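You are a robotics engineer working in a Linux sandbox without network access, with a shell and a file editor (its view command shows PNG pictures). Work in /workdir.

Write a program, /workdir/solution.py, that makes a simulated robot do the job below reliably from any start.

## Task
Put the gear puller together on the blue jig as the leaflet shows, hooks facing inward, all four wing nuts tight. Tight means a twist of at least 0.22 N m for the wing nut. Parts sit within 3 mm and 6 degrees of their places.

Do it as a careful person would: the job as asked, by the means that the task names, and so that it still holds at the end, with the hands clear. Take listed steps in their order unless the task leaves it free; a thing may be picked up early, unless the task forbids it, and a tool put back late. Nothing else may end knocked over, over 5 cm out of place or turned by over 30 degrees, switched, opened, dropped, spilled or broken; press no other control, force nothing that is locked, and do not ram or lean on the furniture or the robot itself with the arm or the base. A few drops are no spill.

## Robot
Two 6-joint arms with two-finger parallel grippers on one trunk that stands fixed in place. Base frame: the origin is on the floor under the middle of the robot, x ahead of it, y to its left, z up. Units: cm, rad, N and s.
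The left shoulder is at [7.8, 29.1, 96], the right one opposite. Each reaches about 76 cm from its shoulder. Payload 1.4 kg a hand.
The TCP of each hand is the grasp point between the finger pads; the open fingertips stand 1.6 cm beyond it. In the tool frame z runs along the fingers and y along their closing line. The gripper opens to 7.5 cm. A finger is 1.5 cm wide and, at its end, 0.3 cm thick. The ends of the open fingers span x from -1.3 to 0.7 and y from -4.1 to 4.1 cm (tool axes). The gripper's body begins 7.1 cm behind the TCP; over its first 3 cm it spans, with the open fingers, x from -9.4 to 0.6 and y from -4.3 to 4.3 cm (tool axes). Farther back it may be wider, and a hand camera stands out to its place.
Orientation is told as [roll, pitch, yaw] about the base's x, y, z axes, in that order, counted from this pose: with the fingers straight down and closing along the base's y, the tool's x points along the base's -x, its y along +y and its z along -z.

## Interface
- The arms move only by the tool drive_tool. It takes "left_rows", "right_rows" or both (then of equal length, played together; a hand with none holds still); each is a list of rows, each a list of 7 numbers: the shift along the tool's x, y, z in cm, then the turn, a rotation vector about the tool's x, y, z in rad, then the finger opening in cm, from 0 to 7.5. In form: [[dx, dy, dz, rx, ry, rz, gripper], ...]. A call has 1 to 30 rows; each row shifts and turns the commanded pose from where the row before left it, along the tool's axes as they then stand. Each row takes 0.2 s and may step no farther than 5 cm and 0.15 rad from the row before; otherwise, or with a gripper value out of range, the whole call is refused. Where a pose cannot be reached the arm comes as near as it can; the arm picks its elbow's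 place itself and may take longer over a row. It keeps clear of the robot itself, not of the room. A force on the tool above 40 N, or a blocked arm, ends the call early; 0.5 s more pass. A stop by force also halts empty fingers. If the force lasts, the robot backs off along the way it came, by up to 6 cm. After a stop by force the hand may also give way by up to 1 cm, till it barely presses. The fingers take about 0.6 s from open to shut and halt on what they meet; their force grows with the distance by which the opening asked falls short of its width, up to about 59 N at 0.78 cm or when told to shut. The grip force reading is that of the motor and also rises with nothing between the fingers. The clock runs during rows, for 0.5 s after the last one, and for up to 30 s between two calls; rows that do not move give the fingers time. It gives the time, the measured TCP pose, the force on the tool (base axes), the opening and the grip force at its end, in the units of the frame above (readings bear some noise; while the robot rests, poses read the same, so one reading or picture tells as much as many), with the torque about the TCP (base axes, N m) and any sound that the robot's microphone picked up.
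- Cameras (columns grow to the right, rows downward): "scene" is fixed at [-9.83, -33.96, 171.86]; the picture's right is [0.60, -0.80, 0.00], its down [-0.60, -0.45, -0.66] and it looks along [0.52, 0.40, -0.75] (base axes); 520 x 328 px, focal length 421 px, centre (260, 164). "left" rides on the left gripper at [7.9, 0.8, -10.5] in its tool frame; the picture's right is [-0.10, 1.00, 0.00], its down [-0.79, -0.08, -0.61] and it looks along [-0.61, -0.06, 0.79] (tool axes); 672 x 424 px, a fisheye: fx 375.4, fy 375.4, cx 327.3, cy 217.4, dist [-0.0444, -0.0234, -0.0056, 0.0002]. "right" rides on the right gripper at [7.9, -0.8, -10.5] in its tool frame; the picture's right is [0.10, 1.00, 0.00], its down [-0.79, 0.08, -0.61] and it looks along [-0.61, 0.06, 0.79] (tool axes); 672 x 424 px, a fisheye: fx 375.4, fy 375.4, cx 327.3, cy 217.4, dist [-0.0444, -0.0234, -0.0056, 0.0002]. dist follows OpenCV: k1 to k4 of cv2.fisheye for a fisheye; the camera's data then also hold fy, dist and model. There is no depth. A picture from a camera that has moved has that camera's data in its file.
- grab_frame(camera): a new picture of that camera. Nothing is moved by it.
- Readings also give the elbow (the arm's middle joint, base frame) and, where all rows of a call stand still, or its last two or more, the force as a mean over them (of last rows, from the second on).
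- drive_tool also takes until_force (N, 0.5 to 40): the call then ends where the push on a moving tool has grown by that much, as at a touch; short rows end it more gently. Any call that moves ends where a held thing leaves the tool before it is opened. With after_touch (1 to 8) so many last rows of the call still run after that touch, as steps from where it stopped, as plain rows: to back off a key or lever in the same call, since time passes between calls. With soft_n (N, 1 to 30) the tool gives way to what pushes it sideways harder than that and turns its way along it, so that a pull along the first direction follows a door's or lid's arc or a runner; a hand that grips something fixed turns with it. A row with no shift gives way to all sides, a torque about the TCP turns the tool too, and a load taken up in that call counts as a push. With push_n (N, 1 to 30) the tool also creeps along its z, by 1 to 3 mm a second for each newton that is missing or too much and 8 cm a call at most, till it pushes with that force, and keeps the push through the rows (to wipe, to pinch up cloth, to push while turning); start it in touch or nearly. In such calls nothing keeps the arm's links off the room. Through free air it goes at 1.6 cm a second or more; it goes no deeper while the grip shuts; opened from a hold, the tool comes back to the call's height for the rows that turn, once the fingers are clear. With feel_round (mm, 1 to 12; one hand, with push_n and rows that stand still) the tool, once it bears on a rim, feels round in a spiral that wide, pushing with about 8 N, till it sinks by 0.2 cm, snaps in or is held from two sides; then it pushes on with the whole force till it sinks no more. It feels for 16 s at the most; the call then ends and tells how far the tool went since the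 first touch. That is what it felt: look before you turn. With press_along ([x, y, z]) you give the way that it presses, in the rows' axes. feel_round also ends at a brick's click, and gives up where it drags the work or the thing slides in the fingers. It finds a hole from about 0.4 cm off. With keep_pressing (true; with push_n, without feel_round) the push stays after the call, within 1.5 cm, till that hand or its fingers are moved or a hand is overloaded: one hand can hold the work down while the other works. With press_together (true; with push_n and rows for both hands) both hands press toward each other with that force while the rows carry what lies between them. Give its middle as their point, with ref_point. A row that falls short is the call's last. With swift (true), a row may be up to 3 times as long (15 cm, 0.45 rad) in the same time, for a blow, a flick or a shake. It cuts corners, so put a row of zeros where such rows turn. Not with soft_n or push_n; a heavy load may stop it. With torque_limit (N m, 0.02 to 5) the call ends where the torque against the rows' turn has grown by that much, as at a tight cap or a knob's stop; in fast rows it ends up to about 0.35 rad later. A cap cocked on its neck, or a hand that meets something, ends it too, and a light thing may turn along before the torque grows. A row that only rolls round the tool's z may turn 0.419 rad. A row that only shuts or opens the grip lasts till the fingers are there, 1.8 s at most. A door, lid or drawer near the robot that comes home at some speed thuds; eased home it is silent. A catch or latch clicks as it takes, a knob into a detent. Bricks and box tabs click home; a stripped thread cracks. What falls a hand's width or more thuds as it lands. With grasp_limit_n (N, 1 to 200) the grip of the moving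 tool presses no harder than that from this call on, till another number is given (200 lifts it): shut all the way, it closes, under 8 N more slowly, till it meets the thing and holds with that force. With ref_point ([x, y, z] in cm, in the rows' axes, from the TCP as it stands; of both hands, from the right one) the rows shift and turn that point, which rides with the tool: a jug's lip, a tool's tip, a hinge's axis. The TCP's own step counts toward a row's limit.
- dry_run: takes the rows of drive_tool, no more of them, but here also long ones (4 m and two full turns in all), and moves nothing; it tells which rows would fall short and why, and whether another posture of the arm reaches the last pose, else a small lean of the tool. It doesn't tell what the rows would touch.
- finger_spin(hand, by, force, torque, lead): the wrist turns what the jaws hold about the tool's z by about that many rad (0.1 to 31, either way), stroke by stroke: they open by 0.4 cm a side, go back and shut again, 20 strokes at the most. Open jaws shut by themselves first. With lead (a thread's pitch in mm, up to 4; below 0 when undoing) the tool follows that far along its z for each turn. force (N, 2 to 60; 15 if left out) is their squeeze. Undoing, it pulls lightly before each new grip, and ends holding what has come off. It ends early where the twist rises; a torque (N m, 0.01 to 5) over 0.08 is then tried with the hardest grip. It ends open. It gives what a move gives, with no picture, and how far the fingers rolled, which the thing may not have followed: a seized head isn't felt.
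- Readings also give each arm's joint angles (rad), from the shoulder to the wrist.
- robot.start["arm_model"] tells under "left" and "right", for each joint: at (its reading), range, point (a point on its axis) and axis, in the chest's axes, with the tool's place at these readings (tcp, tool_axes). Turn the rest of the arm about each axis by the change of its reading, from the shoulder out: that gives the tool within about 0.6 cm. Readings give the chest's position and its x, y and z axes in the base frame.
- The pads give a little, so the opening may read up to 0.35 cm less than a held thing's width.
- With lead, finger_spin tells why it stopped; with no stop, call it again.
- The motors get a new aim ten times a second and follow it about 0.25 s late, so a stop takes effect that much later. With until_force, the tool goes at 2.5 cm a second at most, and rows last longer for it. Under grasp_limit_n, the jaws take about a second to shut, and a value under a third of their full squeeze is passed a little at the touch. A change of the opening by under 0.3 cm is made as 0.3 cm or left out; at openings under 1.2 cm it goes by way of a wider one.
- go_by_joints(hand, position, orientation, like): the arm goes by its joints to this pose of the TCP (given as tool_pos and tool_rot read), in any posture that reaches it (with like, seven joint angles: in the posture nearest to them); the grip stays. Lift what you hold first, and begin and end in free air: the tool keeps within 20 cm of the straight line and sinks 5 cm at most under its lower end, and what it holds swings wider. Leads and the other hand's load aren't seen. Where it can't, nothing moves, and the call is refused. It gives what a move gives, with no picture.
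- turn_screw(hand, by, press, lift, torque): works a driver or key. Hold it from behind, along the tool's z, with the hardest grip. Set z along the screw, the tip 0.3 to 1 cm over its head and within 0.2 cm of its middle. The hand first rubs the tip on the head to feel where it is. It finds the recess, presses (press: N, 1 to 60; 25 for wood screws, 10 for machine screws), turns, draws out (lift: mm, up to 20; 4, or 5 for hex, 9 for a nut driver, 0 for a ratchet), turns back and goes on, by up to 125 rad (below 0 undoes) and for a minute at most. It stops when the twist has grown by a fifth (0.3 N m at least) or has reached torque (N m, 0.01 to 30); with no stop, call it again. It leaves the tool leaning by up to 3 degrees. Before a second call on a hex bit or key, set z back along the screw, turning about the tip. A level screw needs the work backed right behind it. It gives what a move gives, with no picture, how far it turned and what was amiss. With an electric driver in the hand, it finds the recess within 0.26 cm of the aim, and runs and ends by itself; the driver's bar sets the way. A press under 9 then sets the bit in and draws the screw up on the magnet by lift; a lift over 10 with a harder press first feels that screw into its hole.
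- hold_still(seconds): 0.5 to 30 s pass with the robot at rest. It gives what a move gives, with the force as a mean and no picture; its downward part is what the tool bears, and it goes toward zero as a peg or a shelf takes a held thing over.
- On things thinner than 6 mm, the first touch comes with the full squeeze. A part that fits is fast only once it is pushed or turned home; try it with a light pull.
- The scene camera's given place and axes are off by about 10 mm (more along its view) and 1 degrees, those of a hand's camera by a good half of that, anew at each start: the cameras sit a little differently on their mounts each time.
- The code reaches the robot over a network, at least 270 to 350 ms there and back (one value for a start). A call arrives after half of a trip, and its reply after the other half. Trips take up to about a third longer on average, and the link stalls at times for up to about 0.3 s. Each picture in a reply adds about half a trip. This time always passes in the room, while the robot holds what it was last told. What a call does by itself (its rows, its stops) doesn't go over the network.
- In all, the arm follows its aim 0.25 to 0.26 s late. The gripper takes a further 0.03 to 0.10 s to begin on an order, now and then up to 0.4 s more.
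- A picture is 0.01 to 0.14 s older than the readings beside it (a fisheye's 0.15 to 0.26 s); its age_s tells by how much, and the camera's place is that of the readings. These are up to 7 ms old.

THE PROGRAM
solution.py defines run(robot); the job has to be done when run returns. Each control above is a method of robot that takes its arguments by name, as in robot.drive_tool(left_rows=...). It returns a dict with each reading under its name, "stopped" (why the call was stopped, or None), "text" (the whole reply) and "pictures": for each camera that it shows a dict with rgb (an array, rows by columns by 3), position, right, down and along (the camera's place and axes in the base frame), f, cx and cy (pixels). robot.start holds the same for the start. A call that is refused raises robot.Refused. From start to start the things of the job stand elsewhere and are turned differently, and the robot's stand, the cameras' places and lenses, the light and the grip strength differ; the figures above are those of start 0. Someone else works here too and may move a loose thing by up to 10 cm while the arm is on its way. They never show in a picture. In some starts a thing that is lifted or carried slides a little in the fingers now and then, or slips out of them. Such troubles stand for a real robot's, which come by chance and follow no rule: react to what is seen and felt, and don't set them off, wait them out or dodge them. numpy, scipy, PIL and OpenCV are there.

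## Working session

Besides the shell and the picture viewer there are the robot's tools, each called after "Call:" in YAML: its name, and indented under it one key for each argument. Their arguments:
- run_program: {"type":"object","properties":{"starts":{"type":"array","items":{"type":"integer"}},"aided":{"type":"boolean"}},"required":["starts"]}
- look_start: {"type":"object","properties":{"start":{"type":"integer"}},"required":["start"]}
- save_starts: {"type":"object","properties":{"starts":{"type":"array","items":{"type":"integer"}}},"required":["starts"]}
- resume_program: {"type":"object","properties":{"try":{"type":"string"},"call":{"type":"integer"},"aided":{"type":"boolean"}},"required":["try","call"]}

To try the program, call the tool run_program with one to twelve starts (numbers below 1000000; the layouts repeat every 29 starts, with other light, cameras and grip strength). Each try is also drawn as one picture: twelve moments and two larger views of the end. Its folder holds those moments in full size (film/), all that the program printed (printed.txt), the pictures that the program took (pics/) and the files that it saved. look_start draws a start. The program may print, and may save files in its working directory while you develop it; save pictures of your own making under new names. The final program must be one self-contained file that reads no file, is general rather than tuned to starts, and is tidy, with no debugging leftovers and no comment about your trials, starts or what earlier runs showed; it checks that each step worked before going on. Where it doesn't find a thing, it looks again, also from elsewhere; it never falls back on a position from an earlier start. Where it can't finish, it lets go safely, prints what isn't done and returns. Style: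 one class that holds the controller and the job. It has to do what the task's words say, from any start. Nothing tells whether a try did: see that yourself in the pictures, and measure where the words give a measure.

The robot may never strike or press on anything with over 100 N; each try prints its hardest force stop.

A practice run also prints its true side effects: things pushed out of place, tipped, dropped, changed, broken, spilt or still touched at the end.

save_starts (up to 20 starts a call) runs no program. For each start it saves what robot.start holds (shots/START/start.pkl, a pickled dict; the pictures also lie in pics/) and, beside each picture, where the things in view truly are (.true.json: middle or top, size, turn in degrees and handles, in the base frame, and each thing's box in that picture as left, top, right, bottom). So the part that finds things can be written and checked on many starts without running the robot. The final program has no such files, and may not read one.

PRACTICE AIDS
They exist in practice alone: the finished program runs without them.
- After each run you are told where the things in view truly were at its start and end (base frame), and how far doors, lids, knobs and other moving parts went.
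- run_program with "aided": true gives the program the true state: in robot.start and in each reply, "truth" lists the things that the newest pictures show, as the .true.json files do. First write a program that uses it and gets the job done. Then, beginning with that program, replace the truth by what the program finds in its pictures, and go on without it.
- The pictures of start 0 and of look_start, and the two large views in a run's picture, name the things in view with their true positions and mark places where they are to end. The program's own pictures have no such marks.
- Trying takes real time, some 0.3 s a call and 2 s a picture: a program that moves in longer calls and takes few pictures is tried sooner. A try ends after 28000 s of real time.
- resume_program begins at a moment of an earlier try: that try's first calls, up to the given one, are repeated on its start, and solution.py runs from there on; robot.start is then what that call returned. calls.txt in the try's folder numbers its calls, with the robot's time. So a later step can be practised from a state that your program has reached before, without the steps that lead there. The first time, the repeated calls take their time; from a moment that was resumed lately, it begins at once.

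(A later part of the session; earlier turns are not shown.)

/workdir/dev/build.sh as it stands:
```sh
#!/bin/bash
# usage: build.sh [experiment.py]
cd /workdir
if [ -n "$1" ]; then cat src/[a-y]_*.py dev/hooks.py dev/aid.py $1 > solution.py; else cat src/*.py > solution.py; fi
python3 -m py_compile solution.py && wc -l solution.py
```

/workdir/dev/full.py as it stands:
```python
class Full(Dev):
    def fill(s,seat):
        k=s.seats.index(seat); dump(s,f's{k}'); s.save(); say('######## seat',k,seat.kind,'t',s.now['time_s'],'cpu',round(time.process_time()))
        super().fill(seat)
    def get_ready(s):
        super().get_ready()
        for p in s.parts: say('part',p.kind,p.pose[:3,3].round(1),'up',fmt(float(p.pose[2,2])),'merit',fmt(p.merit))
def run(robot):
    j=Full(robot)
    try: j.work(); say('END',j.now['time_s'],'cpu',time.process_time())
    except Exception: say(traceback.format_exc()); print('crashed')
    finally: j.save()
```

```bash
cd /workdir; cat src/d_ctl.py src/g_job.py src/h_place.py
```

```text
class Failed(Exception):
    """A step of the job can't be done."""


class Assembler:
    """The controller and the job."""

    def __init__(self, robot):
        self.robot, self.now = robot, robot.start
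        self.arms = [make_arm(name, robot.start) for name in ('left', 'right')]
        self.jig = Item(kind='jig', shape=jig_shape(), pose=None)
        self.seats = seats()
        self.fixtures, self.parts, self.sightings, self.active = [self.jig], [], [], None
        self.stand = [(level(0, 0, TABLE - 10), np.array([200, 200, 10])), (level(0, 0, 81.5), np.array([15.5, 42.5, 1.7]))]
        self.stand += [(level(*arm.foot[:2], 90), np.array([4.5, 4.5, 8])) for arm in self.arms]
        self.boxes, self.leaflet, self.top, self.heights = self.stand, None, None, None
        self.landmark, self.setbacks, self.chance = self.jig.shape, [], np.random.default_rng(0)

    # ------------------------------------------------------------ moving

    def joints(self, arm):
        """The joint readings, made finer with the reading of the tool's place."""
        coarse = np.array(self.now[arm.name + '_joint angles'])[JOINTS]
        slope = jacobian(arm, coarse)[:3]
        off = self.now[arm.name + '_tool_pos'] - forward(arm, coarse, False)[0][:3, 3]
        return coarse + slope.T @ np.linalg.solve(slope @ slope.T + 1200 * np.eye(3), off)

    def stance(self, arm):
        """The joint readings less the play in the gears."""
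        joints = self.joints(arm)
        return joints - PLAY * np.clip((arm.aim - joints) / (0.8 * FRICTION - 1.6 * PLAY), -1, 1)

    def tool(self, arm):
        return tool_at(arm, self.stance(arm))

    def opening(self, arm):
        return self.now[arm.name + '_opening']

    def anchor(self, arm, aim=None):
        """Makes the commanded pose known, by commanding an aim or else the present joints outright."""
        arm.aim = self.joints(arm) if aim is None else aim
        pose = forward(arm, arm.aim, False)[0]
        angles = Rotation.from_matrix(pose[:3, :3] @ DOWN).as_euler('xyz')
        with suppress(self.robot.Refused):
            self.now = self.robot.go_by_joints(hand=arm.name, position=pose[:3, 3].tolist(), orientation=angles.tolist(),
                                               like=np.insert(arm.aim, 2, 0).tolist())

    def rows(self, arm, aims, grips, pace):
        """Rows that lead through joint aims, split where a step is too long, and the aim after each."""
        rows, passed = [], []
        aim, pose = arm.aim, forward(arm, arm.aim, False)[0]
        for goal, grip in zip(aims, grips):
            count = 1
            while True:
                stops = [aim + (goal - aim) * k / count for k in range(1, count + 1)]
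                poses = [pose] + [forward(arm, stop, False)[0] for stop in stops]
                steps = np.array([gap(a, b) for a, b in zip(poses, poses[1:])])
                size = max(np.linalg.norm(steps[:, :3], axis=1).max() / pace, np.linalg.norm(steps[:, 3:], axis=1).max() / 0.147)
                if size <= 1:
                    break
                count = max(count + 1, int(count * size))
            rows += [[*step.tolist(), float(grip)] for step in steps]
            passed += stops
            aim, pose = goal, poses[-1]
        return rows, passed

    def drive(self, arm, aims, grips=None, pace=4.9, **options):
        """Plays joint aims, a row or more for each.  Returns False where a limit on the torque ended it."""
        aims = np.clip(aims, arm.limits[:, 0] + 0.01, arm.limits[:, 1] - 0.01)
        rows, passed = self.rows(arm, aims, np.broadcast_to(arm.grip if grips is None else grips, len(aims)), pace)
        for first in range(0, len(rows), 30):
            self.now = self.robot.drive_tool(**{arm.name + '_rows': rows[first:first + 30]}, **options)
            arm.aim, arm.grip = passed[first:first + 30][-1], rows[first:first + 30][-1][6]
            stopped = self.now['stopped'] or any('out of reach' in key for key in self.now)
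            if stopped:
                self.anchor(arm)
            if arm.held is not None and abs(self.opening(arm) - arm.held.width) > 0.35:
                raise Failed(f'a {arm.held.kind} slipped')
            if stopped and 'torque_limit' in options:
                return False
            if stopped:
                raise Failed('the arm was stopped')
        return True

    def slack(self, arm, joints):
        """The aim that leaves the joints where they are, in the middle of their friction."""
        if arm.held is None:
            return joints + arm.sag
        middle = carry(tool_at(arm, joints) @ arm.held.grip, KINDS[arm.held.kind].middle)
        return joints + arm.sag + jacobian(arm, joints, middle)[2] * 0.0981 * KINDS[arm.held.kind].mass / STIFFNESS

    def friction(self, arm, joints):
        """By how much each joint trails its aim: the shoulder the more, the farther the arm reaches."""
        tool, points, _ = forward(arm, joints)
        return arm.friction + np.eye(6)[1] * 5e-4 * (np.hypot(*((points[3] + tool[:3, 3]) / 2 - points[1])[:2]) - 40)

    def go(self, arm, stops, learn=True, **options):
        """Pulls the joints through stances against their friction, and learns how far they trail."""
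        stops, start = np.array(stops), self.stance(arm)
        ways = np.clip(np.diff(stops, axis=0, prepend=[start]) / 0.0015, -1, 1)
        aims = [self.slack(arm, stop) + self.friction(arm, stop) * way for stop, way in zip(stops, ways)]
        self.drive(arm, aims + aims[-1:], **options)
        stance = self.stance(arm)
        if learn and np.abs(stops[-1] - stance).max() < 0.025:
            moved = (np.abs(ways[-1]) > 0.99) & ((stance - start) * ways[-1] > 0.004)
            miss = np.clip(stops[-1] - stance, -0.012, 0.012) * moved
            arm.sag += (0, 0.2, 0.2, 0.15, 0.1, 0.05) * miss
            arm.friction += 0.08 * miss * ways[-1]

    def line(self, arm, *goals, pace=1.5, **options):
        """Moves the tool straight from pose to pose."""
        stops = []
        for start, goal in zip([self.tool(arm), *goals], goals):
            way = gap(start, goal)
            count = int(max(np.linalg.norm(way[:3]) / pace, np.linalg.norm(way[3:]) / 0.14)) + 1
            stops += [solve(arm, start @ nudge(way * (k + 1) / count), 0.02) for k in range(count)]
        if stops[-1] is None:
            raise Failed('a pose is out of reach')
        self.go(arm, [stop for stop in stops if stop is not None], **options)

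    def lift(self, arm, height, **options):
        """Raises the tool straight up, as far as the arm can."""
        tool = self.tool(arm)
        goals = (frame(Z * rise) @ tool for rise in np.linspace(0, height, int(height / 1.4) + 2)[1:])
        if goals := list(takewhile(lambda goal: solve(arm, goal, 0.02) is not None, goals)):
            self.line(arm, *goals, **options)

    def reach(self, arm, goal, point=(0, 0, 1), within=(0.1, 0.1, 0.15, 0.03, 0.03, 0.03), tries=5):
        """Closes in on a tool pose with the fewest, finest joints.  point is what has to be exact."""
        for attempt in range(tries + 1):
            stance = self.stance(arm)
            tool = tool_at(arm, stance)
            miss = np.r_[carry(goal, point) - carry(tool, point), rotvec(goal[:3, :3] @ tool[:3, :3].T)] / within
            if np.abs(miss).max() < 1 or attempt == tries:
                return np.abs(miss).max()
            slope = jacobian(arm, stance, carry(tool, point)) / np.array(within)[:, None]
            noise = np.sum((slope * SCATTER) ** 2, 0)
            options = []
            for used in np.array(list(product((0, 1), repeat=6)))[1:]:
                step = np.linalg.solve((slope * used).T @ (slope * used) + 30 * np.eye(6), (slope * used).T @ miss)
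                options.append((np.sum((slope @ step - miss) ** 2) + noise @ used, step))
            self.go(arm, [stance + min(options, key=lambda option: option[0])[1]])

    def set_grip(self, arm, opening, force=200):
        self.drive(arm, [self.slack(arm, self.stance(arm))] * 3, [arm.grip, opening, opening], grasp_limit_n=force)

    # ------------------------------------------------------------ keeping clear

    def surroundings(self, without=()):
        """The points of all things that stand about."""
        held = [arm.held for arm in self.arms]
        return np.vstack([np.zeros(3)] + [carry(thing.pose, thing.shape.cloud) for thing in self.fixtures + self.parts
                                          if thing.pose is not None and thing not in without and thing not in held])

    def box_gap(self, points, radii=0):
        """How far sets of points are from the big surfaces."""
        gaps = []
        for pose, half in self.boxes:
            over = np.abs(carry(inverse(pose), points)) - half
            gaps.append((np.linalg.norm(np.maximum(over, 0), axis=-1) + np.minimum(over.max(-1), 0) - radii).min(-1))
        return np.min(gaps, 0)

    def clearance(self, tool, cloud, width, opening):
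        """How far the hand is from everything else."""
        points = hand_points(tool, opening)
        near = cloud[(cloud[:, 2] > np.min(points[:, 2] - HAND[:, 3]) - 3) & (np.abs(cloud[:, :2] - tool[:2, 3]).max(1) < 17)]
        return hand_gap(carry(inverse(tool), near), width, opening).min(initial=min(self.box_gap(points, HAND[:, 3]), 3))

    def headroom(self, arm, joints, cloud, tree, opening):
        """How far the hand and its load are from everything else."""
        tool = tool_at(arm, joints)
        room = min(self.clearance(tool, cloud, min(opening, arm.grip), max(opening, self.opening(arm))), body_gap(arm, joints[None])[0])
        if arm.held is not None:
            load = carry(tool @ arm.held.grip, thin(arm.held.shape.cloud, 1.0))
            room = min(room, tree.query(load, distance_upper_bound=3)[0].min(), self.box_gap(load))
        return room

    def travel(self, arm, goal, opening=None):
        """Goes to joints by the simplest way that keeps clear of everything."""
        if goal is None:
            raise Failed('a pose is out of reach')
        if self.active is not arm:
            self.park(self.active)
            self.anchor(arm)
            self.active = arm
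        opening = arm.grip if opening is None else opening
        start, cloud = self.stance(arm), self.surroundings()
        tree, up = cKDTree(cloud), np.array([0, -0.12, 0, 0, 0, 0])
        ends = [min(self.headroom(arm, joints, cloud, tree, opening) - 0.1, 2.5) for joints in (start, goal)]
        tucked = [np.array([joints[0], 0.25, 1.6, 1.15, 1.57, joints[5]]) for joints in (start, goal)]
        best = None
        for via in ([], [start + up], [goal + up], [start + up, goal + up], [start + up, tucked[0], goal + up],
                    [start + up, tucked[1], goal + up], [start + up, *tucked, goal + up], [*tucked]):
            stops, path = [start, *via, goal], []
            for a, b in zip(stops, stops[1:]):
                count = int(np.abs(b - a) @ (50, 50, 30, 20, 20, 12) / 3) + 1
                path += [a + (b - a) * (k + 1) / count for k in range(count)]
            run = np.cumsum(np.linalg.norm(np.diff([tool_at(arm, q)[:3, 3] for q in [start, *path]], axis=0), axis=1))
            wanted = np.minimum(np.minimum(ends[0] + 0.25 * run, ends[1] + 0.25 * (run[-1] - run)), 2.5)
            lack = max(need - self.headroom(arm, q, cloud, tree, opening) for q, need in zip(path, wanted))
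            if best is None or lack < best[0] - 0.2:
                best = lack, stops[1:]
            if lack <= 0:
                break
        stops = []
        for before, stop in zip([start, *best[1]], best[1]):
            stops += [before + (stop - before) * 0.03, stop - (stop - before) * 0.08, stop]
        self.go(arm, stops, grips=opening)

    def hover(self, arm, poses, opening=None):
        """Goes to the first of some tool poses that is in reach, ready for fine work."""
        self.travel(arm, next((joints for pose in poses if (joints := solve(arm, pose, 0.02)) is not None), None), opening)
        self.anchor(arm, arm.aim)

    def park(self, arm):
        if arm is not None:
            self.travel(arm, PARKED)

    # ------------------------------------------------------------ seeing

    def camera(self, arm, joints):
        return tool_at(arm, joints) @ arm.mount @ nudge(arm.error[6:12])

    def look(self, arm):
        picture = self.robot.grab_frame(camera=arm.name)['pictures'][arm.name]
        return self.view_of(arm, picture, self.stance(arm), self.opening(arm))

    def view_of(self, arm, picture, joints, opening):
        """A hand camera's picture, with the hand and its load masked out."""
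        view = make_view(picture, self.camera(arm, joints))
        view.arm, view.joints, view.opening, view.tool = arm, joints, opening, tool_at(arm, joints)
        view.whole = view.usable.copy()
        blocks = [np.array(list(product((0.6, -4), (-5.6, 5.6), (-6.5, -9))))]
        for side in (1, -1):
            corners = finger_corners(opening, side)
            blocks += [corners[k:k + 2].reshape(-1, 3) for k in range(len(corners) - 1)]
        for block in blocks:
            paint(view.usable, view, carry(view.tool, block), 0, 3)
        if arm.white is None:
            black = np.median(colours(view)[cv2.erode(view.whole - view.usable, disc(14)) > 0], axis=0) + 2
            arm.white = black.mean() / black
        view.white = arm.white
        return view

    # ------------------------------------------------------------ taking

    def relocate(self, view, part):
        """Fits a lying part to a close view, starting from where it is thought to be."""
        lean = 0.01 + 0.2 * part.sway
        turns = {'washer': (0,), 'bolt': (0, -0.35, 0.35)}.get(part.kind, np.arange(-1, 2) * 0.5 / part.shape.radius)
        fit = refit([view], part.shape, part.pose, middle_of(part), np.array([0.3, 0.3, 0.05 + lean, lean, lean, 0.15]),
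                    self.others(view, part), 36, turns)
        self.note('refit', part.kind, fit.match, gap(part.pose, fit.pose))
        if fit.match < 0.45:
            raise Failed(f'a {part.kind} is not where it was')
        part.pose = fit.pose

    def held_fit(self, view, part):
        """Finds how a part sits in the fingers."""
        whole, pads = Item(**{**vars(view), 'usable': view.whole}), view.tool @ frame(Z)
        fingers = fingers_in(view)
        spread, swing = np.array([0.15, 0.05, 0.15, 0.03, 0.08, 0.06]), 0.5 / part.shape.radius
        fit = settle([whole], part.shape, view.tool @ part.grip, pads, spread, fingers)
        if fit.match < 0.6 or part.kind == 'bolt':
            spins_about = [level(0, 0, 0, angle) for angle in ((0, -0.35, 0.35) if part.kind == 'bolt' else (0,))]
            for angle, spin in product((0, -swing, swing), spins_about):
                start = pads @ frame(axes=turn(Y * angle)) @ frame(-Z) @ part.grip @ spin
                for shift in slide(whole, part.shape, start, 24, fingers):
                    shift = frame(shift[:3, 3] - view.tool[:3, 1] * (view.tool[:3, 1] @ shift[:3, 3]))
                    other = settle([whole], part.shape, shift @ start, shift @ pads, spread, fingers, (4, 3, 3, 2.5, 2.5))
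                    fit = other if other.match > fit.match + 0.03 else fit
        self.note('held', part.kind, fit.match, gap(part.grip, inverse(view.tool) @ fit.pose), self.opening(view.arm))
        if fit.match < 0.4:
            raise Failed(f'a {part.kind} sits wrongly in the fingers')
        part.grip = inverse(view.tool) @ fit.pose

    def shut(self, arm, part, width, force):
        """Shuts the fingers on a part and checks its width."""
        self.set_grip(arm, 0, force)
        part.grip, part.width, arm.held = inverse(self.tool(arm)) @ part.pose, self.opening(arm), part
        self.note('shut', width, part.width, self.now[arm.name + '_finger_force'])
        if not -0.42 < part.width - width < 0.25:
            arm.held = None
            self.set_grip(arm, max(width, part.width) + 1)
            raise Failed(f'a {part.kind} was missed')

    def take(self, move):
        """Looks at a part from close by and picks it up.  Returns False if it lies otherwise than the move was planned for."""
        part, arm = move.part, move.arm
        planned = part.pose @ move.tool
        roomy = hand_gap(carry(inverse(planned), self.surroundings([part])), move.width, move.width + 1.8).min() > 0.3
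        self.hover(arm, [frame(Z * rise) @ planned @ frame(-Z * back) for rise, back in ((1, 4.5), (0, 4.5), (3, 2), (2, 0))],
                   move.width + (1.8 if roomy else 1.2))
        self.relocate(self.look(arm), part)
        pose = part.pose @ move.tool
        if np.any(np.abs(gap(planned, pose)) > np.repeat([0.6, 0.12], 3)):
            return False
        self.line(arm, pose @ frame(-2.5 * Z))
        self.reach(arm, pose @ frame(-2.5 * Z), within=(0.15, 0.15, 0.4, 0.03, 0.03, 0.03), tries=2)
        self.line(arm, pose)
        miss = self.reach(arm, pose, within=(0.12, 0.12, 0.12, 0.03, 0.03, 0.03))
        self.note('reach', miss, gap(pose, self.tool(arm)))
        if miss > 3:
            raise Failed(f'the fingers did not get round a {part.kind}')
        if self.box_gap(hand_points(pose, move.width), HAND[:, 3]) < 0.15:
            self.bear_down(arm, pose[:3, 3], 2)
        self.shut(arm, part, move.width, 200)
        part.grip = inverse(move.tool @ nudge(gap(pose, self.tool(arm)) * (1, 0, 1, 0, 1, 0)))
        self.lift(arm, 4, pace=0.8)
        self.held_fit(self.look(arm), part)
        return True

    # ------------------------------------------------------------ placing

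    def miss(self, arm, goal):
        """How far the held part is from a pose: shift and turn in the base's axes."""
        pose = self.tool(arm) @ arm.held.grip
        return np.r_[pose[:3, 3] - goal[:3, 3], rotvec(pose[:3, :3] @ goal[:3, :3].T)]

    def bearing(self, arm, joints, point, push):
        """The aim at which a point on the tool bears down with a force, but for friction."""
        return self.slack(arm, joints) - jacobian(arm, joints, point)[2] * push / 100 / STIFFNESS

    def bear_down(self, arm, point, push):
        stance = self.stance(arm)
        self.drive(arm, [self.bearing(arm, stance, point, push) + np.eye(6)[1] * self.friction(arm, stance)] * 2)

    def tap(self, arm, pose, push=3.0, lift=0.25):
        """Lifts the held part a little, aims it with the wrist and lowers it onto a pose with the shoulder."""
        stance, shoulder, used = self.stance(arm), np.eye(6)[1], [1, 3, 4, 5]
        slope = jacobian(arm, stance, pose[:3, 3])
        step = np.zeros(6)
        step[used] = np.linalg.solve(slope[[0, 1, 2, 5]][:, used], -self.miss(arm, pose)[[0, 1, 2, 5]])
        friction, rest = self.friction(arm, stance), self.slack(arm, stance + step)
        pull = friction * np.clip(step / 0.002, -1, 1) * (0, 0, 0, 1, 1, 1)
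        raised = rest + shoulder * (lift / slope[2, 1] - friction[1])
        down = self.bearing(arm, stance + step, pose[:3, 3], push) + shoulder * friction[1]
        self.drive(arm, [raised - step * (1 - shoulder)] * 2 + [raised + pull] * 2
                   + [(rest + shoulder * friction[1] + down + pull) / 2, down, down])

    def shake(self, arm, count, width=0.02):
        """Offsets of the aim that circle the wrist just beyond its friction, and end in the middle."""
        angles = np.arange(count) * np.pi / 3
        ways = np.c_[np.zeros((count, 3)), np.cos(angles), np.sin(angles), np.sin(0.75 * angles)]
        return np.vstack([ways * (arm.friction + width), np.zeros(6)])

    def sink(self, arm, depth, push=4.0, width=0.015):
        """Slides the held part straight down, shaking it so that it doesn't jam."""
        tool, stance = self.tool(arm), self.stance(arm)
        count = int(np.clip(depth / 0.25, 6, 18))
        stops = [solve(arm, frame(-Z * depth * min((k + 1) / (count - 2), 1)) @ tool, 0.0) for k in range(count + 1)]
        if any(stop is None for stop in stops):
            raise Failed('a pose is out of reach')
        point = (tool @ arm.held.grip)[:3, 3]
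        pull = self.friction(arm, stance) * np.sign(stops[-1] - stance) * (0, 1, 1, 0, 0, 0)
        self.drive(arm, [self.bearing(arm, stop, point, push) + pull for stop in stops] + self.shake(arm, count, width))

    def suit_grip(self, move):
        """Picks the way round and the height to let go at that suit the part as it sits in the fingers."""
        part, cloud = move.part, self.surroundings()
        part.grip = min((part.grip @ alike for alike in KINDS[part.kind].alike), key=lambda grip: -np.trace((move.tool @ grip)[:3, :3]))
        tool = move.pose @ inverse(part.grip)
        while self.clearance(frame(Z * move.short) @ tool, cloud, move.width, move.width + 0.7) < -0.1 and move.short < 1:
            move.short += 0.1
        highest = move.seat.drop if part.kind == 'nut' else min(move.seat.drop - 0.3, 0.75)
        if move.short > highest or np.linalg.norm(rotvec((move.tool @ part.grip)[:3, :3])) > 0.55:
            raise Failed(f'a {part.kind} sits wrongly in the fingers')

    def line_up(self, move):
        """Brings the held part just over where it first touches, going by a view of it and the jig together; gives its goal."""
        arm, part, drop = move.arm, move.part, move.seat.drop
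        self.line(arm, frame(Z * (drop + 0.8)) @ move.pose @ inverse(part.grip))
        view = self.look(arm)
        self.held_fit(view, part)
        self.suit_grip(move)
        goal = self.register(view) @ move.pose
        self.reach(arm, frame(Z * (drop + 0.35)) @ goal @ inverse(part.grip), part.grip[:3, 3], (0.15, 0.15, 0.2, 0.015, 0.015, 0.02), 3)
        self.note('aimed', self.miss(arm, goal))
        return goal

    def insert(self, move):
        """Finds the hole by tapping, and slides the held part home."""
        arm, drop, goal = move.arm, move.seat.drop, None
        for attempt in range(20):
            if attempt % 4 == 0 or goal is None:
                goal = self.line_up(move)
            self.tap(arm, frame(np.r_[self.chance.normal(0, min(0.015 * attempt, 0.12), 2), drop]) @ goal)
            self.note('tap', self.miss(arm, goal))
            if self.miss(arm, goal)[2] > drop - 0.35:
                self.drive(arm, arm.aim + self.shake(arm, 9))
                self.note('shaken', self.miss(arm, goal))
            if self.miss(arm, goal)[2] < drop - 0.35:
                for _ in range(4):
                    self.sink(arm, max(self.miss(arm, goal)[2] - move.short, 0))
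                    self.note('sunk', self.miss(arm, goal))
                    if down := self.miss(arm, goal)[2] < move.short + 0.2:
                        break
                if down and (drop > move.short + 1 or self.seated([self.look(arm)], move.part, move.seat, move.short)):
                    return
                goal = None
        raise Failed(f'a {move.part.kind} would not go into its place')

    def release(self, arm, opening, lift=3.0):
        part, arm.held = arm.held, None
        part.pose = self.tool(arm) @ part.grip
        self.set_grip(arm, opening)
        self.lift(arm, lift, learn=False)

    def seat_fit(self, views, part, seat, short=0.0):
        """The best fit of a part on its seat, or a little short of it, unless one where it hangs higher is clearly better."""
        home, others = self.jig.pose @ seat.pose, self.others(views[0], part)
        start = frame(Z * short) @ home
        best = settle(views, part.shape, start, start, np.array([0.04, 0.04, 0.06 + 0.3 * short, 0.02, 0.02, 0.02]), others, (4, 3, 3, 2.5))
        starts = [frame(Z * rise) @ home for rise in np.arange(0.3, seat.drop + 0.25, 0.3)]
        if part.kind == 'washer':
            starts += [home @ frame(Z * (seat.drop - 0.2), turn((*axis, 0))) for axis in [*ring(0.45, corners=6), *ring(0.85, corners=8)]]
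        fits = [settle(views, part.shape, start, start, np.array([0.1, 0.1, 0.15, 0.08, 0.08, 0.03]), others, (4, 3, 3, 2.5)) for start in starts]
        self.note('seat', part.kind, best.match, gap(home, best.pose), 'else', *[(round(fit.match, 2), gap(home, fit.pose).round(2)) for fit in [max(fits, key=lambda fit: fit.match)]])
        best = max(best, *fits, key=lambda fit: fit.match + 0.07 * (fit is best))
        if part.kind == 'washer':
            face = carry(best.pose, np.c_[ring(0.85), np.full(28, 0.22)])
            yellow = np.log(np.vstack([sample(colours(view), pixels_of(view, face)) for view in views]) + 2) @ (0, 1, -1)
            best.match *= np.mean(yellow > 0.2) > 0.3
        return best

    def seated(self, views, part, seat, short=0.0):
        """Whether views show a part down on its seat, or no more than a little short of it."""
        for view in views:
            self.register(view)
        if part.kind == 'nut':
            return self.nut_fit(views, part, seat).match > 0.45
        fit, home = self.seat_fit(views, part, seat, short), self.jig.pose @ seat.pose
        rise = np.clip(fit.pose[2, 3] - home[2, 3], 0, short)
        return fit.match > 0.5 and likeness(part.kind, fit.pose, frame(Z * rise) @ home) < 0.3 + 0.01 * part.shape.radius

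    def book(self, part, seat):
        """Notes that a part is on its seat.  Those that sit snugly serve from now on as landmarks."""
        part.seat, seat.part = seat, part
        if part.kind != 'nut':
            part.pose = self.jig.pose @ seat.pose
        if part.kind not in ('nut', 'jaw'):
            self.landmark = solid(*self.landmark.prisms, *[placed(piece, seat.pose) for piece in part.shape.prisms])

    def mount(self, move):
        """Puts the held part on its seat."""
        arm, part = move.arm, move.part
        self.suit_grip(move)
        self.hover(arm, [frame(Z * (move.seat.drop + rise)) @ move.pose @ inverse(part.grip) for rise in (3, 2, 1.2)])
        move.arrived = True
        if part.kind == 'nut':
            return self.start_nut(move)
        self.insert(move)
        self.release(arm, part.width + 0.85)
        if not self.seated([self.look(arm)], part, move.seat):
            raise Failed(f'a {part.kind} is not on its seat')
        self.book(part, move.seat)

    def set_down(self, arm, pose):
        """Lays the held part down, and lets go once it bears on the ground."""
        part = arm.held
        tool = pose @ inverse(part.grip)
        tool = frame(Z * max(0.05 - self.box_gap(hand_points(tool, part.width + 1), HAND[:, 3]), 0)) @ tool
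        self.hover(arm, [frame(Z * rise) @ tool for rise in (3, 1.5)])
        self.line(arm, frame(0.2 * Z) @ tool, pace=1.0)
        self.bear_down(arm, pose[:3, 3], 2)
        self.release(arm, part.width + 1.2, 4)

    def put_aside(self, arm):
        """Lays the held part down on the nearest free place that the arm reaches with it."""
        part, options = arm.held, []
        here, cloud = self.tool(arm) @ part.grip, self.surroundings()
        for yaw in np.arange(-3, 4) * 0.4:
            poses, tight = self.rests(part, turn(Z * yaw) @ here[:3, :3])
            costs = tight + self.strain(arm, poses @ inverse(part.grip)) + 0.1 * np.linalg.norm(poses[:, :3, 3] - here[:3, 3], axis=1)
            options += [(cost, pose) for cost, pose in zip(costs, poses) if np.isfinite(cost)]
        for _, pose in sorted(options, key=lambda option: option[0])[:200]:
            if self.clearance(frame(0.6 * Z) @ pose @ inverse(part.grip), cloud, part.width, part.width + 1.2) > 0.25:
                return self.set_down(arm, pose)
        raise Failed('no free place was found')
```

```bash
cd /workdir; cat src/i_nut.py src/j_main.py src/z_run.py src/e_sur.py; cat dev/hooks.py
```

```text
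    # ------------------------------------------------------------ screwing

    def twist(self, arm, angle, push=2.0, step=0.14, **options):
        """Turns the held nut clockwise about the upright through its middle, bearing down on it."""
        tool, stance = self.tool(arm), self.stance(arm)
        middle, count = (tool @ arm.held.grip)[:3, 3], int(abs(angle) / step) + 1
        stops = [solve(arm, level(*middle - Z * PITCH * part / (2 * np.pi), -part) @ frame(-middle) @ tool, 0.01)
                 for part in angle * np.arange(1, count + 1) / count]
        stops = list(takewhile(lambda stop: stop is not None, stops))
        if not stops:
            return True
        ways = np.clip(np.diff(stops, axis=0, prepend=[stance]) / 0.003, -1, 1)
        ways[:, 1] = np.maximum(ways[:, 1], 0) + 0.3 * np.minimum(ways[:, 1], 0)
        aims = [self.bearing(arm, stop, middle, push) + self.friction(arm, stop) * way for stop, way in zip(stops, ways)]
        return self.drive(arm, aims + aims[-1:], **options)

    def wobble(self, arm):
        """How far the held nut follows a light push to either side."""
        rest, places = self.slack(arm, self.stance(arm)), []
        for side in (1, -1):
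            self.drive(arm, [rest + np.eye(6)[4] * side * (arm.friction + 0.03)] * 2)
            places.append((self.tool(arm) @ arm.held.grip)[:3, 3])
        return np.linalg.norm(places[1] - places[0])

    def start_nut(self, move):
        """Sets the held nut on its bolt and turns it till the thread has taken."""
        arm, nut, drop = move.arm, move.part, move.seat.drop
        for attempt in range(6):
            goal = self.line_up(move)
            for _ in range(4):
                self.tap(arm, frame(Z * drop) @ goal)
                self.note('tap', self.miss(arm, goal))
                if np.linalg.norm(self.miss(arm, goal)[:2]) < 0.1:
                    break
            self.book(nut, move.seat)
            self.twist(arm, np.pi, 4)
            self.note('twisted', self.miss(arm, goal))
            wobble = self.wobble(arm)
            self.note('wobble', wobble)
            if wobble < 0.5:
                return self.release(arm, PAST_WINGS, 0.8)
            nut.seat = move.seat.part = None
            self.lift(arm, 1)
            self.hover(arm, [frame(Z * (drop + rise)) @ move.pose @ inverse(nut.grip) for rise in (2, 1.2)])
        raise Failed('a nut would not take to its thread')

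    def nut_fit(self, views, nut, seat):
        """Fits a nut on its bolt to views: it can only be turned and stand higher or lower."""
        home, others, fits = self.jig.pose @ seat.pose, self.others(views[0], nut), []
        yaw, rise = heading(nut.pose) - heading(home), np.clip(nut.pose[2, 3] - home[2, 3], 0, seat.drop)
        for starts in ([(yaw, rise), (yaw + 0.2, rise), (yaw - 0.2, rise)], product(np.arange(12) * NOTCH, (0.1, 0.45, 0.8))):
            for start in (home @ level(0, 0, rise, yaw) for yaw, rise in starts):
                fits.append(settle(views, nut.shape, start, start, np.array([0.04, 0.04, 0.2, 0.01, 0.01, 0.15]), others))
            fit = max(fits, key=lambda fit: fit.match)
            if fit.match > 0.55:
                break
        self.note('nut', fit.match, gap(home, fit.pose), 'off', gap(nut.pose, fit.pose))
        nut.pose = fit.pose
        return fit

    def find_nut(self, nut):
        """Looks at the nut under the hand.  Gives how high it stands over its seat."""
        view = self.look(self.active)
        slip, fit = self.register(view), self.nut_fit([view], nut, nut.seat)
        if fit.match < 0.35:
            raise Failed('a nut is not on its bolt')
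        nut.pose = slip @ fit.pose
        return fit.pose[2, 3] - (self.jig.pose @ nut.seat.pose)[2, 3]

    def swing(self, arm, nut, goal):
        """Takes the open fingers round a nut and down to a grip on it."""
        middle, tool = nut.pose[:3, 3], self.tool(arm)
        if self.active is not arm or np.linalg.norm(tool[:3, 3] - goal[:3, 3]) > 3:
            self.hover(arm, [frame(Z * rise) @ goal for rise in (3, 2)], PAST_WINGS)
            tool = self.tool(arm)
        angle = wrap(np.arctan2(*goal[1::-1, 1]) - np.arctan2(*tool[1::-1, 1]) - (self.stance(arm)[5] - postures(arm, goal, -1)[5]))
        angle += self.stance(arm)[5] - postures(arm, goal, -1)[5]
        count = int(abs(angle) / 0.27) + 1
        self.line(arm, *[level(*middle + 0.7 * Z, -angle * k / count) @ frame(-middle) @ goal for k in range(count)[::-1]], goal)
        miss = self.reach(arm, goal, within=(0.2, 0.2, 0.15, 0.03, 0.03, 0.05), tries=3)
        self.note('swung', miss, gap(goal, self.tool(arm)))
        if miss > 3:
            raise Failed('the fingers did not get round a nut')

    def torque(self, arm):
        """The clockwise twist of the wrist's last joint, beyond its friction."""
        return ((arm.aim - self.joints(arm))[5] - FRICTION[5]) * STIFFNESS[5]

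    def tighten(self, nut):
        """Runs a nut down its bolt, stroke by stroke, and pulls it tight."""
        grips = grips_of('nut')
        poses, costs, free = self.turning(nut, nut.seat, 0.05)
        worth = free - 0.8 * (costs + grips.costs)
        side = np.argmax(worth.max(2).mean(0) + [arm is self.active for arm in self.arms])
        arm, free, worth, onward = self.arms[side], free[:, side], worth[:, side], worth[:, side].max(1)
        for stroke in range(60):
            if stroke % 3 == 0:
                self.anchor(self.active, self.active.aim)
            rise = self.find_nut(nut)
            notch = np.argmin([abs(wrap(heading(pose) - heading(nut.pose))) for pose in poses])
            options = [(worth[notch, k] - free[notch, k] + steps + onward[(notch + steps) % len(poses)], k, steps)
                       for k in np.flatnonzero(np.isfinite(worth[notch])) for steps in range(1, free[notch, k] + 1)]
            if not options:
                raise Failed('no grip on a nut was found')
            _, k, steps = max(options)
            self.note('stroke', stroke, arm.name, steps, grips.widths[k], grips.costs[k], np.degrees(np.arcsin(-(nut.pose @ grips.tools[k])[2, 0])))
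            self.swing(arm, nut, level(*nut.pose[:3, 3], heading(nut.pose)) @ grips.tools[k])
            self.shut(arm, nut, grips.widths[k], 35)
            freely = self.twist(arm, steps * NOTCH, step=0.14 if rise > 0.3 else 0.09, torque_limit=0.3)
            self.note('twisted', freely, self.torque(arm), self.now[arm.name + '_moment'], self.miss(arm, nut.pose))
            tight = False
            for _ in range(0 if freely and self.torque(arm) < 0.25 else 4):
                self.twist(arm, 0.09, step=0.03)
                self.note('proof', self.torque(arm), self.now[arm.name + '_moment'], self.miss(arm, nut.pose))
                if tight := self.torque(arm) > 0.42:
                    break
            self.release(arm, PAST_WINGS, 0.8)
            if tight and self.find_nut(nut) < 0.3:
                nut.seat.tight = True
                return self.lift(arm, 3)
        raise Failed('a nut did not get tight')

    # ------------------------------------------------------------ the job

    def free_hand(self):
        """Empties the working hand safely and lifts it clear.  Gives the place over which it let go."""
        arm = self.active
        for _ in range(3):
            if arm.held is not None and arm.held.seat is None and self.opening(arm) > 0.1:
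                arm.held.width = self.opening(arm)
                with suppress(Failed):
                    self.lift(arm, max(PLATE + 8 - self.tool(arm)[2, 3], 1), pace=0.8)
                    self.put_aside(arm)
        tool, arm.held = self.tool(arm), None
        with suppress(Failed):
            self.set_grip(arm, np.clip(self.opening(arm) + 0.8, 1.5, 7.5))
            self.lift(arm, max(PLATE + 9 - tool[2, 3], 0.5))
        return np.r_[carry(tool, Z)[:2], PLATE]

    def recover(self, part, seat=None):
        """After a mishap, frees the hand and finds the part again; first of all on its seat, if it may be there."""
        places = [self.free_hand(), middle_of(part)]
        if seat is not None:
            part.seat = seat.part = None
            views = self.inspect((self.jig.pose @ seat.pose)[:3, 3])
            if views and self.seated(views, part, seat):
                return self.book(part, seat)
            if views and part.kind != 'nut' and (fit := self.seat_fit(views, part, seat)).match > 0.55:
                part.pose, part.sway = fit.pose, KINDS[part.kind].sway
                return
        self.seek(part, places[:1 + (np.linalg.norm(places[0] - places[1]) > 10)])

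    def advance(self, seat):
        """Makes the next move toward filling a seat."""
        move = self.next_move(seat)
        arm, part, start = move.arm, move.part, move.part.pose
        self.note('=== move', seat.kind, part.kind, move.arm.name, bool(move.seat), move.cost, part.pose[:3, 3].round(1).tolist(),
                  np.degrees(np.arcsin(-(part.pose @ move.tool)[2, 0])), move.width, self.now['time_s'])
        try:
            if not self.take(move):
                return
            if move.seat:
                return self.mount(move)
            self.set_down(arm, move.pose)
            self.seek(part, [middle_of(part)])
        except Failed as trouble:
            self.note('!! trouble', trouble)
            self.setbacks += [(arm, start @ move.tool), (arm, move.pose @ move.tool)]
            holds = arm.held is not None and part.seat is None and self.opening(arm) > 0.1
            self.recover(part, move.seat if move.arrived and not holds else None)

    def fill(self, seat):
        """Works till a seat has its part, and a nut is tight."""
        self.setbacks, surveys = [], 0
        for _ in range(30):
            try:
                if seat.part is None:
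                    self.advance(seat)
                elif seat.kind == 'nut' and not seat.tight:
                    self.tighten(seat.part)
                else:
                    return
            except Failed as trouble:
                self.note('!! trouble', trouble)
                if seat.part is not None:
                    self.setbacks.append((self.active, self.tool(self.active)))
                    self.recover(seat.part, seat)
                elif (surveys := surveys + 1) < 3:
                    self.parts = [part for part in self.parts if part.seat is not None]
                    self.search()
                else:
                    raise
        raise Failed(f'a {seat.kind} could not be put in its place')

    def work(self):
        try:
            self.get_ready()
            for seat in self.seats:
                self.fill(seat)
        except Failed as trouble:
            undone = [seat.kind for seat in self.seats if seat.part is None or seat.kind == 'nut' and not seat.tight]
            print(f'Not finished, because {trouble}. Still to be fitted: {", ".join(undone)}.')
            self.free_hand()
        with suppress(Failed):
            self.park(self.active)


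def run(robot):
    Assembler(robot).work()

    def picture_from(self, arm, joints):
        """Takes a picture from a stance; gives none if the arm can't get there."""
        with suppress(Failed):
            self.travel(arm, joints, 7.5)
            return [self.look(arm)]
        return []

    def sweep(self, shift):
        """Takes pictures of the whole table top, each arm on its side."""
        views = []
        for arm, rows in zip(self.arms[::-1], ((-50, -35, -20, -5), (0, 15, 30, 45))):
            spots = []
            for number, y in enumerate(rows):
                for x in (-17, 0, 16)[::1 if number % 2 else -1]:
                    way = (carry(self.jig.pose, (x + shift[0], y + shift[1], 0)) - arm.foot) * (1, 1, 0)
                    spot = arm.foot * (1, 1, 0) + unit(way) * np.clip(np.linalg.norm(way), 20, 56) + Z * PLATE
                    if all(np.linalg.norm(spot - other) > 8 for other in spots):
                        views += self.picture_from(arm, next(self.viewpoints(arm, spot, (30, 35, 26), (shift[2],), (0.1, -0.1, 0.3, -0.3, 0.5)), None))
                        spots.append(spot)
        return views

    def inspect(self, point, distances=(22, 26, 30, 35)):
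        """Takes pictures of a place from up to three sides."""
        arm = min(self.arms, key=lambda arm: np.linalg.norm(point - arm.foot) - 8 * (arm is self.active))
        views = []
        for yaws, tilts in (((0.8, 0.5), (0.3, 0.1, 0.5, -0.2)), ((0,), (-0.3, -0.1, 0.1, 0.3, 0.5)), ((-0.8, -0.5), (0.3, 0.1, 0.5, -0.2))):
            views += self.picture_from(arm, next(self.viewpoints(arm, point, distances, yaws, tilts), None))
        return views

    def review(self, views, least=0.45):
        """Forgets the loose parts that these views don't confirm, and finds all that are missing, with a closer look at unclear ones."""
        for part in list(self.parts):
            near = self.best_views(views, middle_of(part), 3)
            if part.seat is None and len(near) > 1 and np.linalg.norm(near[0].pose[:3, 3] - middle_of(part)) < 40:
                fit = settle(near, part.shape, part.pose, frame(middle_of(part)), np.array([0.15, 0.15, 0.05, 0.01, 0.01, 0.05]), self.others(near[0], part))
                self.note('review', part.kind, fit.match)
                if fit.match < min(0.42, 0.75 * part.merit):
                    self.parts.remove(part)
        known = list(self.parts)
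        self.find_parts(views)
        if unclear := [part for part in self.parts if part not in known and part.merit < 0.5]:
            for part in unclear:
                views += self.inspect(middle_of(part), (19, 22, 26, 30, 35))
            self.parts = [part for part in self.parts if part not in unclear]
            self.find_parts(views, least)

    def search(self, views=()):
        """Sweeps the table, each time from other places, till all parts are known."""
        views = list(views)
        for shift, least in (((0, 0, 0), 0.42), ((7, -7, 0.4), 0.37), ((-5, 7, -0.4), 0.3))[bool(views):]:
            if any(map(self.missing, KINDS)):
                views += self.sweep(shift)
                self.review(views, least)

    def get_ready(self):
        """Finds the jig, calibrates both arms on it, and finds everything else."""
        views = self.find_jig()
        self.boxes = self.stand + [(self.jig.pose @ frame((17, 0, -1), turn(Y * 0.25)) @ frame((2, 0, 14)), np.array([2, 29, 14]))]
        for arm in self.arms:
            self.learn_arm(arm)
        views += self.sweep((0, 0, 0))
        self.sharpen(views)
        self.chart(views)
        self.review(views, 0.37)
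        self.search(views)

    def seek(self, part, places):
        """Looks for a part that isn't where it was thought to be: round the likely places first, then everywhere."""
        self.parts.remove(part)
        views = []
        for distances, place in product(((22, 26, 30, 35), (36, 32, 28)), places):
            if self.missing(part.kind):
                views += self.inspect(place, distances)
                self.review(views)
        self.search()


import pickle, time
cv2.setNumThreads(1)
np.set_printoptions(precision=2, suppress=True, linewidth=200)
class Spy:
    def __init__(s, robot):
        s.r=robot; s.start=robot.start; s.Refused=robot.Refused; s.log=[]; s.n=0; s.job=None; s.last=robot.start
    def __getattr__(s, name):
        f=getattr(s.r,name)
        def call(**k):
            r=f(**k); s.n+=1; s.last=r
            if r.get('stopped') or any('out of reach' in key for key in r): say('!!',s.n,name,r.get('stopped'),[r[t] for t in r if 'out of reach' in t])
            snd=[l for l in r['text'].split('\n') if 'sound' in l or 'hear' in l or 'micro' in l]
            if snd: say('!! sound',s.n,snd)
            return r
        return call
import builtins,sys,traceback
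def say(*a):
    with open('log.txt','a') as f: builtins.print(*a,file=f)
def fmt(x):
    if isinstance(x,np.ndarray) and x.shape==(6,): return '[%5.1f %5.1f %5.1f |%5.1f %5.1f %5.1f]'%(*x[:3]*10,*np.degrees(x[3:]))
    if isinstance(x,np.ndarray) and x.shape==(3,): return '[%5.1f %5.1f %5.1f]'%(*x*10,)
    if isinstance(x,float): return '%.2f'%x
    return str(x)
class Dev(Assembler):
    def note(s,*a):
        say(s.robot.n,*map(fmt,a))
        if s.log and s.log[-1]['kind']=='pic' and 'tag' not in s.log[-1]: s.log[-1]['tag']=a[0]
    def __init__(s, robot):
        spy=Spy(robot); super().__init__(spy); s.log=[]; s.t0=time.time()
    def look(s, arm, *a, **k):
        v=super().look(arm,*a,**k); r=s.robot.last; pic=dict(r['pictures'][arm.name])
        pic['rgb']=cv2.imencode('.jpg',pic['rgb'],[cv2.IMWRITE_JPEG_QUALITY,97,cv2.IMWRITE_JPEG_SAMPLING_FACTOR,cv2.IMWRITE_JPEG_SAMPLING_FACTOR_444])[1]
        v.n=s.robot.n
        s.log.append(dict(kind='pic',n=s.robot.n,h=arm.name,pic=pic,truth=r.get('truth'),t=s.now['time_s'],q=v.joints,aim=arm.aim.copy(),op=v.opening,pose=v.pose.copy(),error=arm.error.copy(),
            white=arm.white,jig=s.jig.pose,parts=[(p.kind,p.pose,p.grip if p is arm.held else None,p.seat is not None) for p in s.parts]))
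        return v
    def drive(s, arm, aims, *a, **k):
        q0=s.joints(arm); ok=super().drive(arm,aims,*a,**k)
        s.log.append(dict(kind='move',n=s.robot.n,h=arm.name,q0=q0,aim=arm.aim.copy(),q=s.joints(arm),t=s.now['time_s'],F=s.now[arm.name+'_ft_force'],M=s.now[arm.name+'_moment'],op=s.opening(arm),ff=s.now[arm.name+'_finger_force']))
        return ok
    def save(s):
        st={k:v for k,v in s.robot.start.items()}
        pickle.dump(dict(start=st,log=s.log),open('log.pkl','wb'))
```

```bash
cd /workdir; dev/build.sh dev/full.py; (nohup sh -c 'while true; do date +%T; free -m | sed -n 2p; ps -eo rss,cmd --sort=-rss | head -3 | cut -c1-80; sleep 60; done' > tmp/mem.log 2>&1 &); echo started
```

```text
2052 solution.py
started
```

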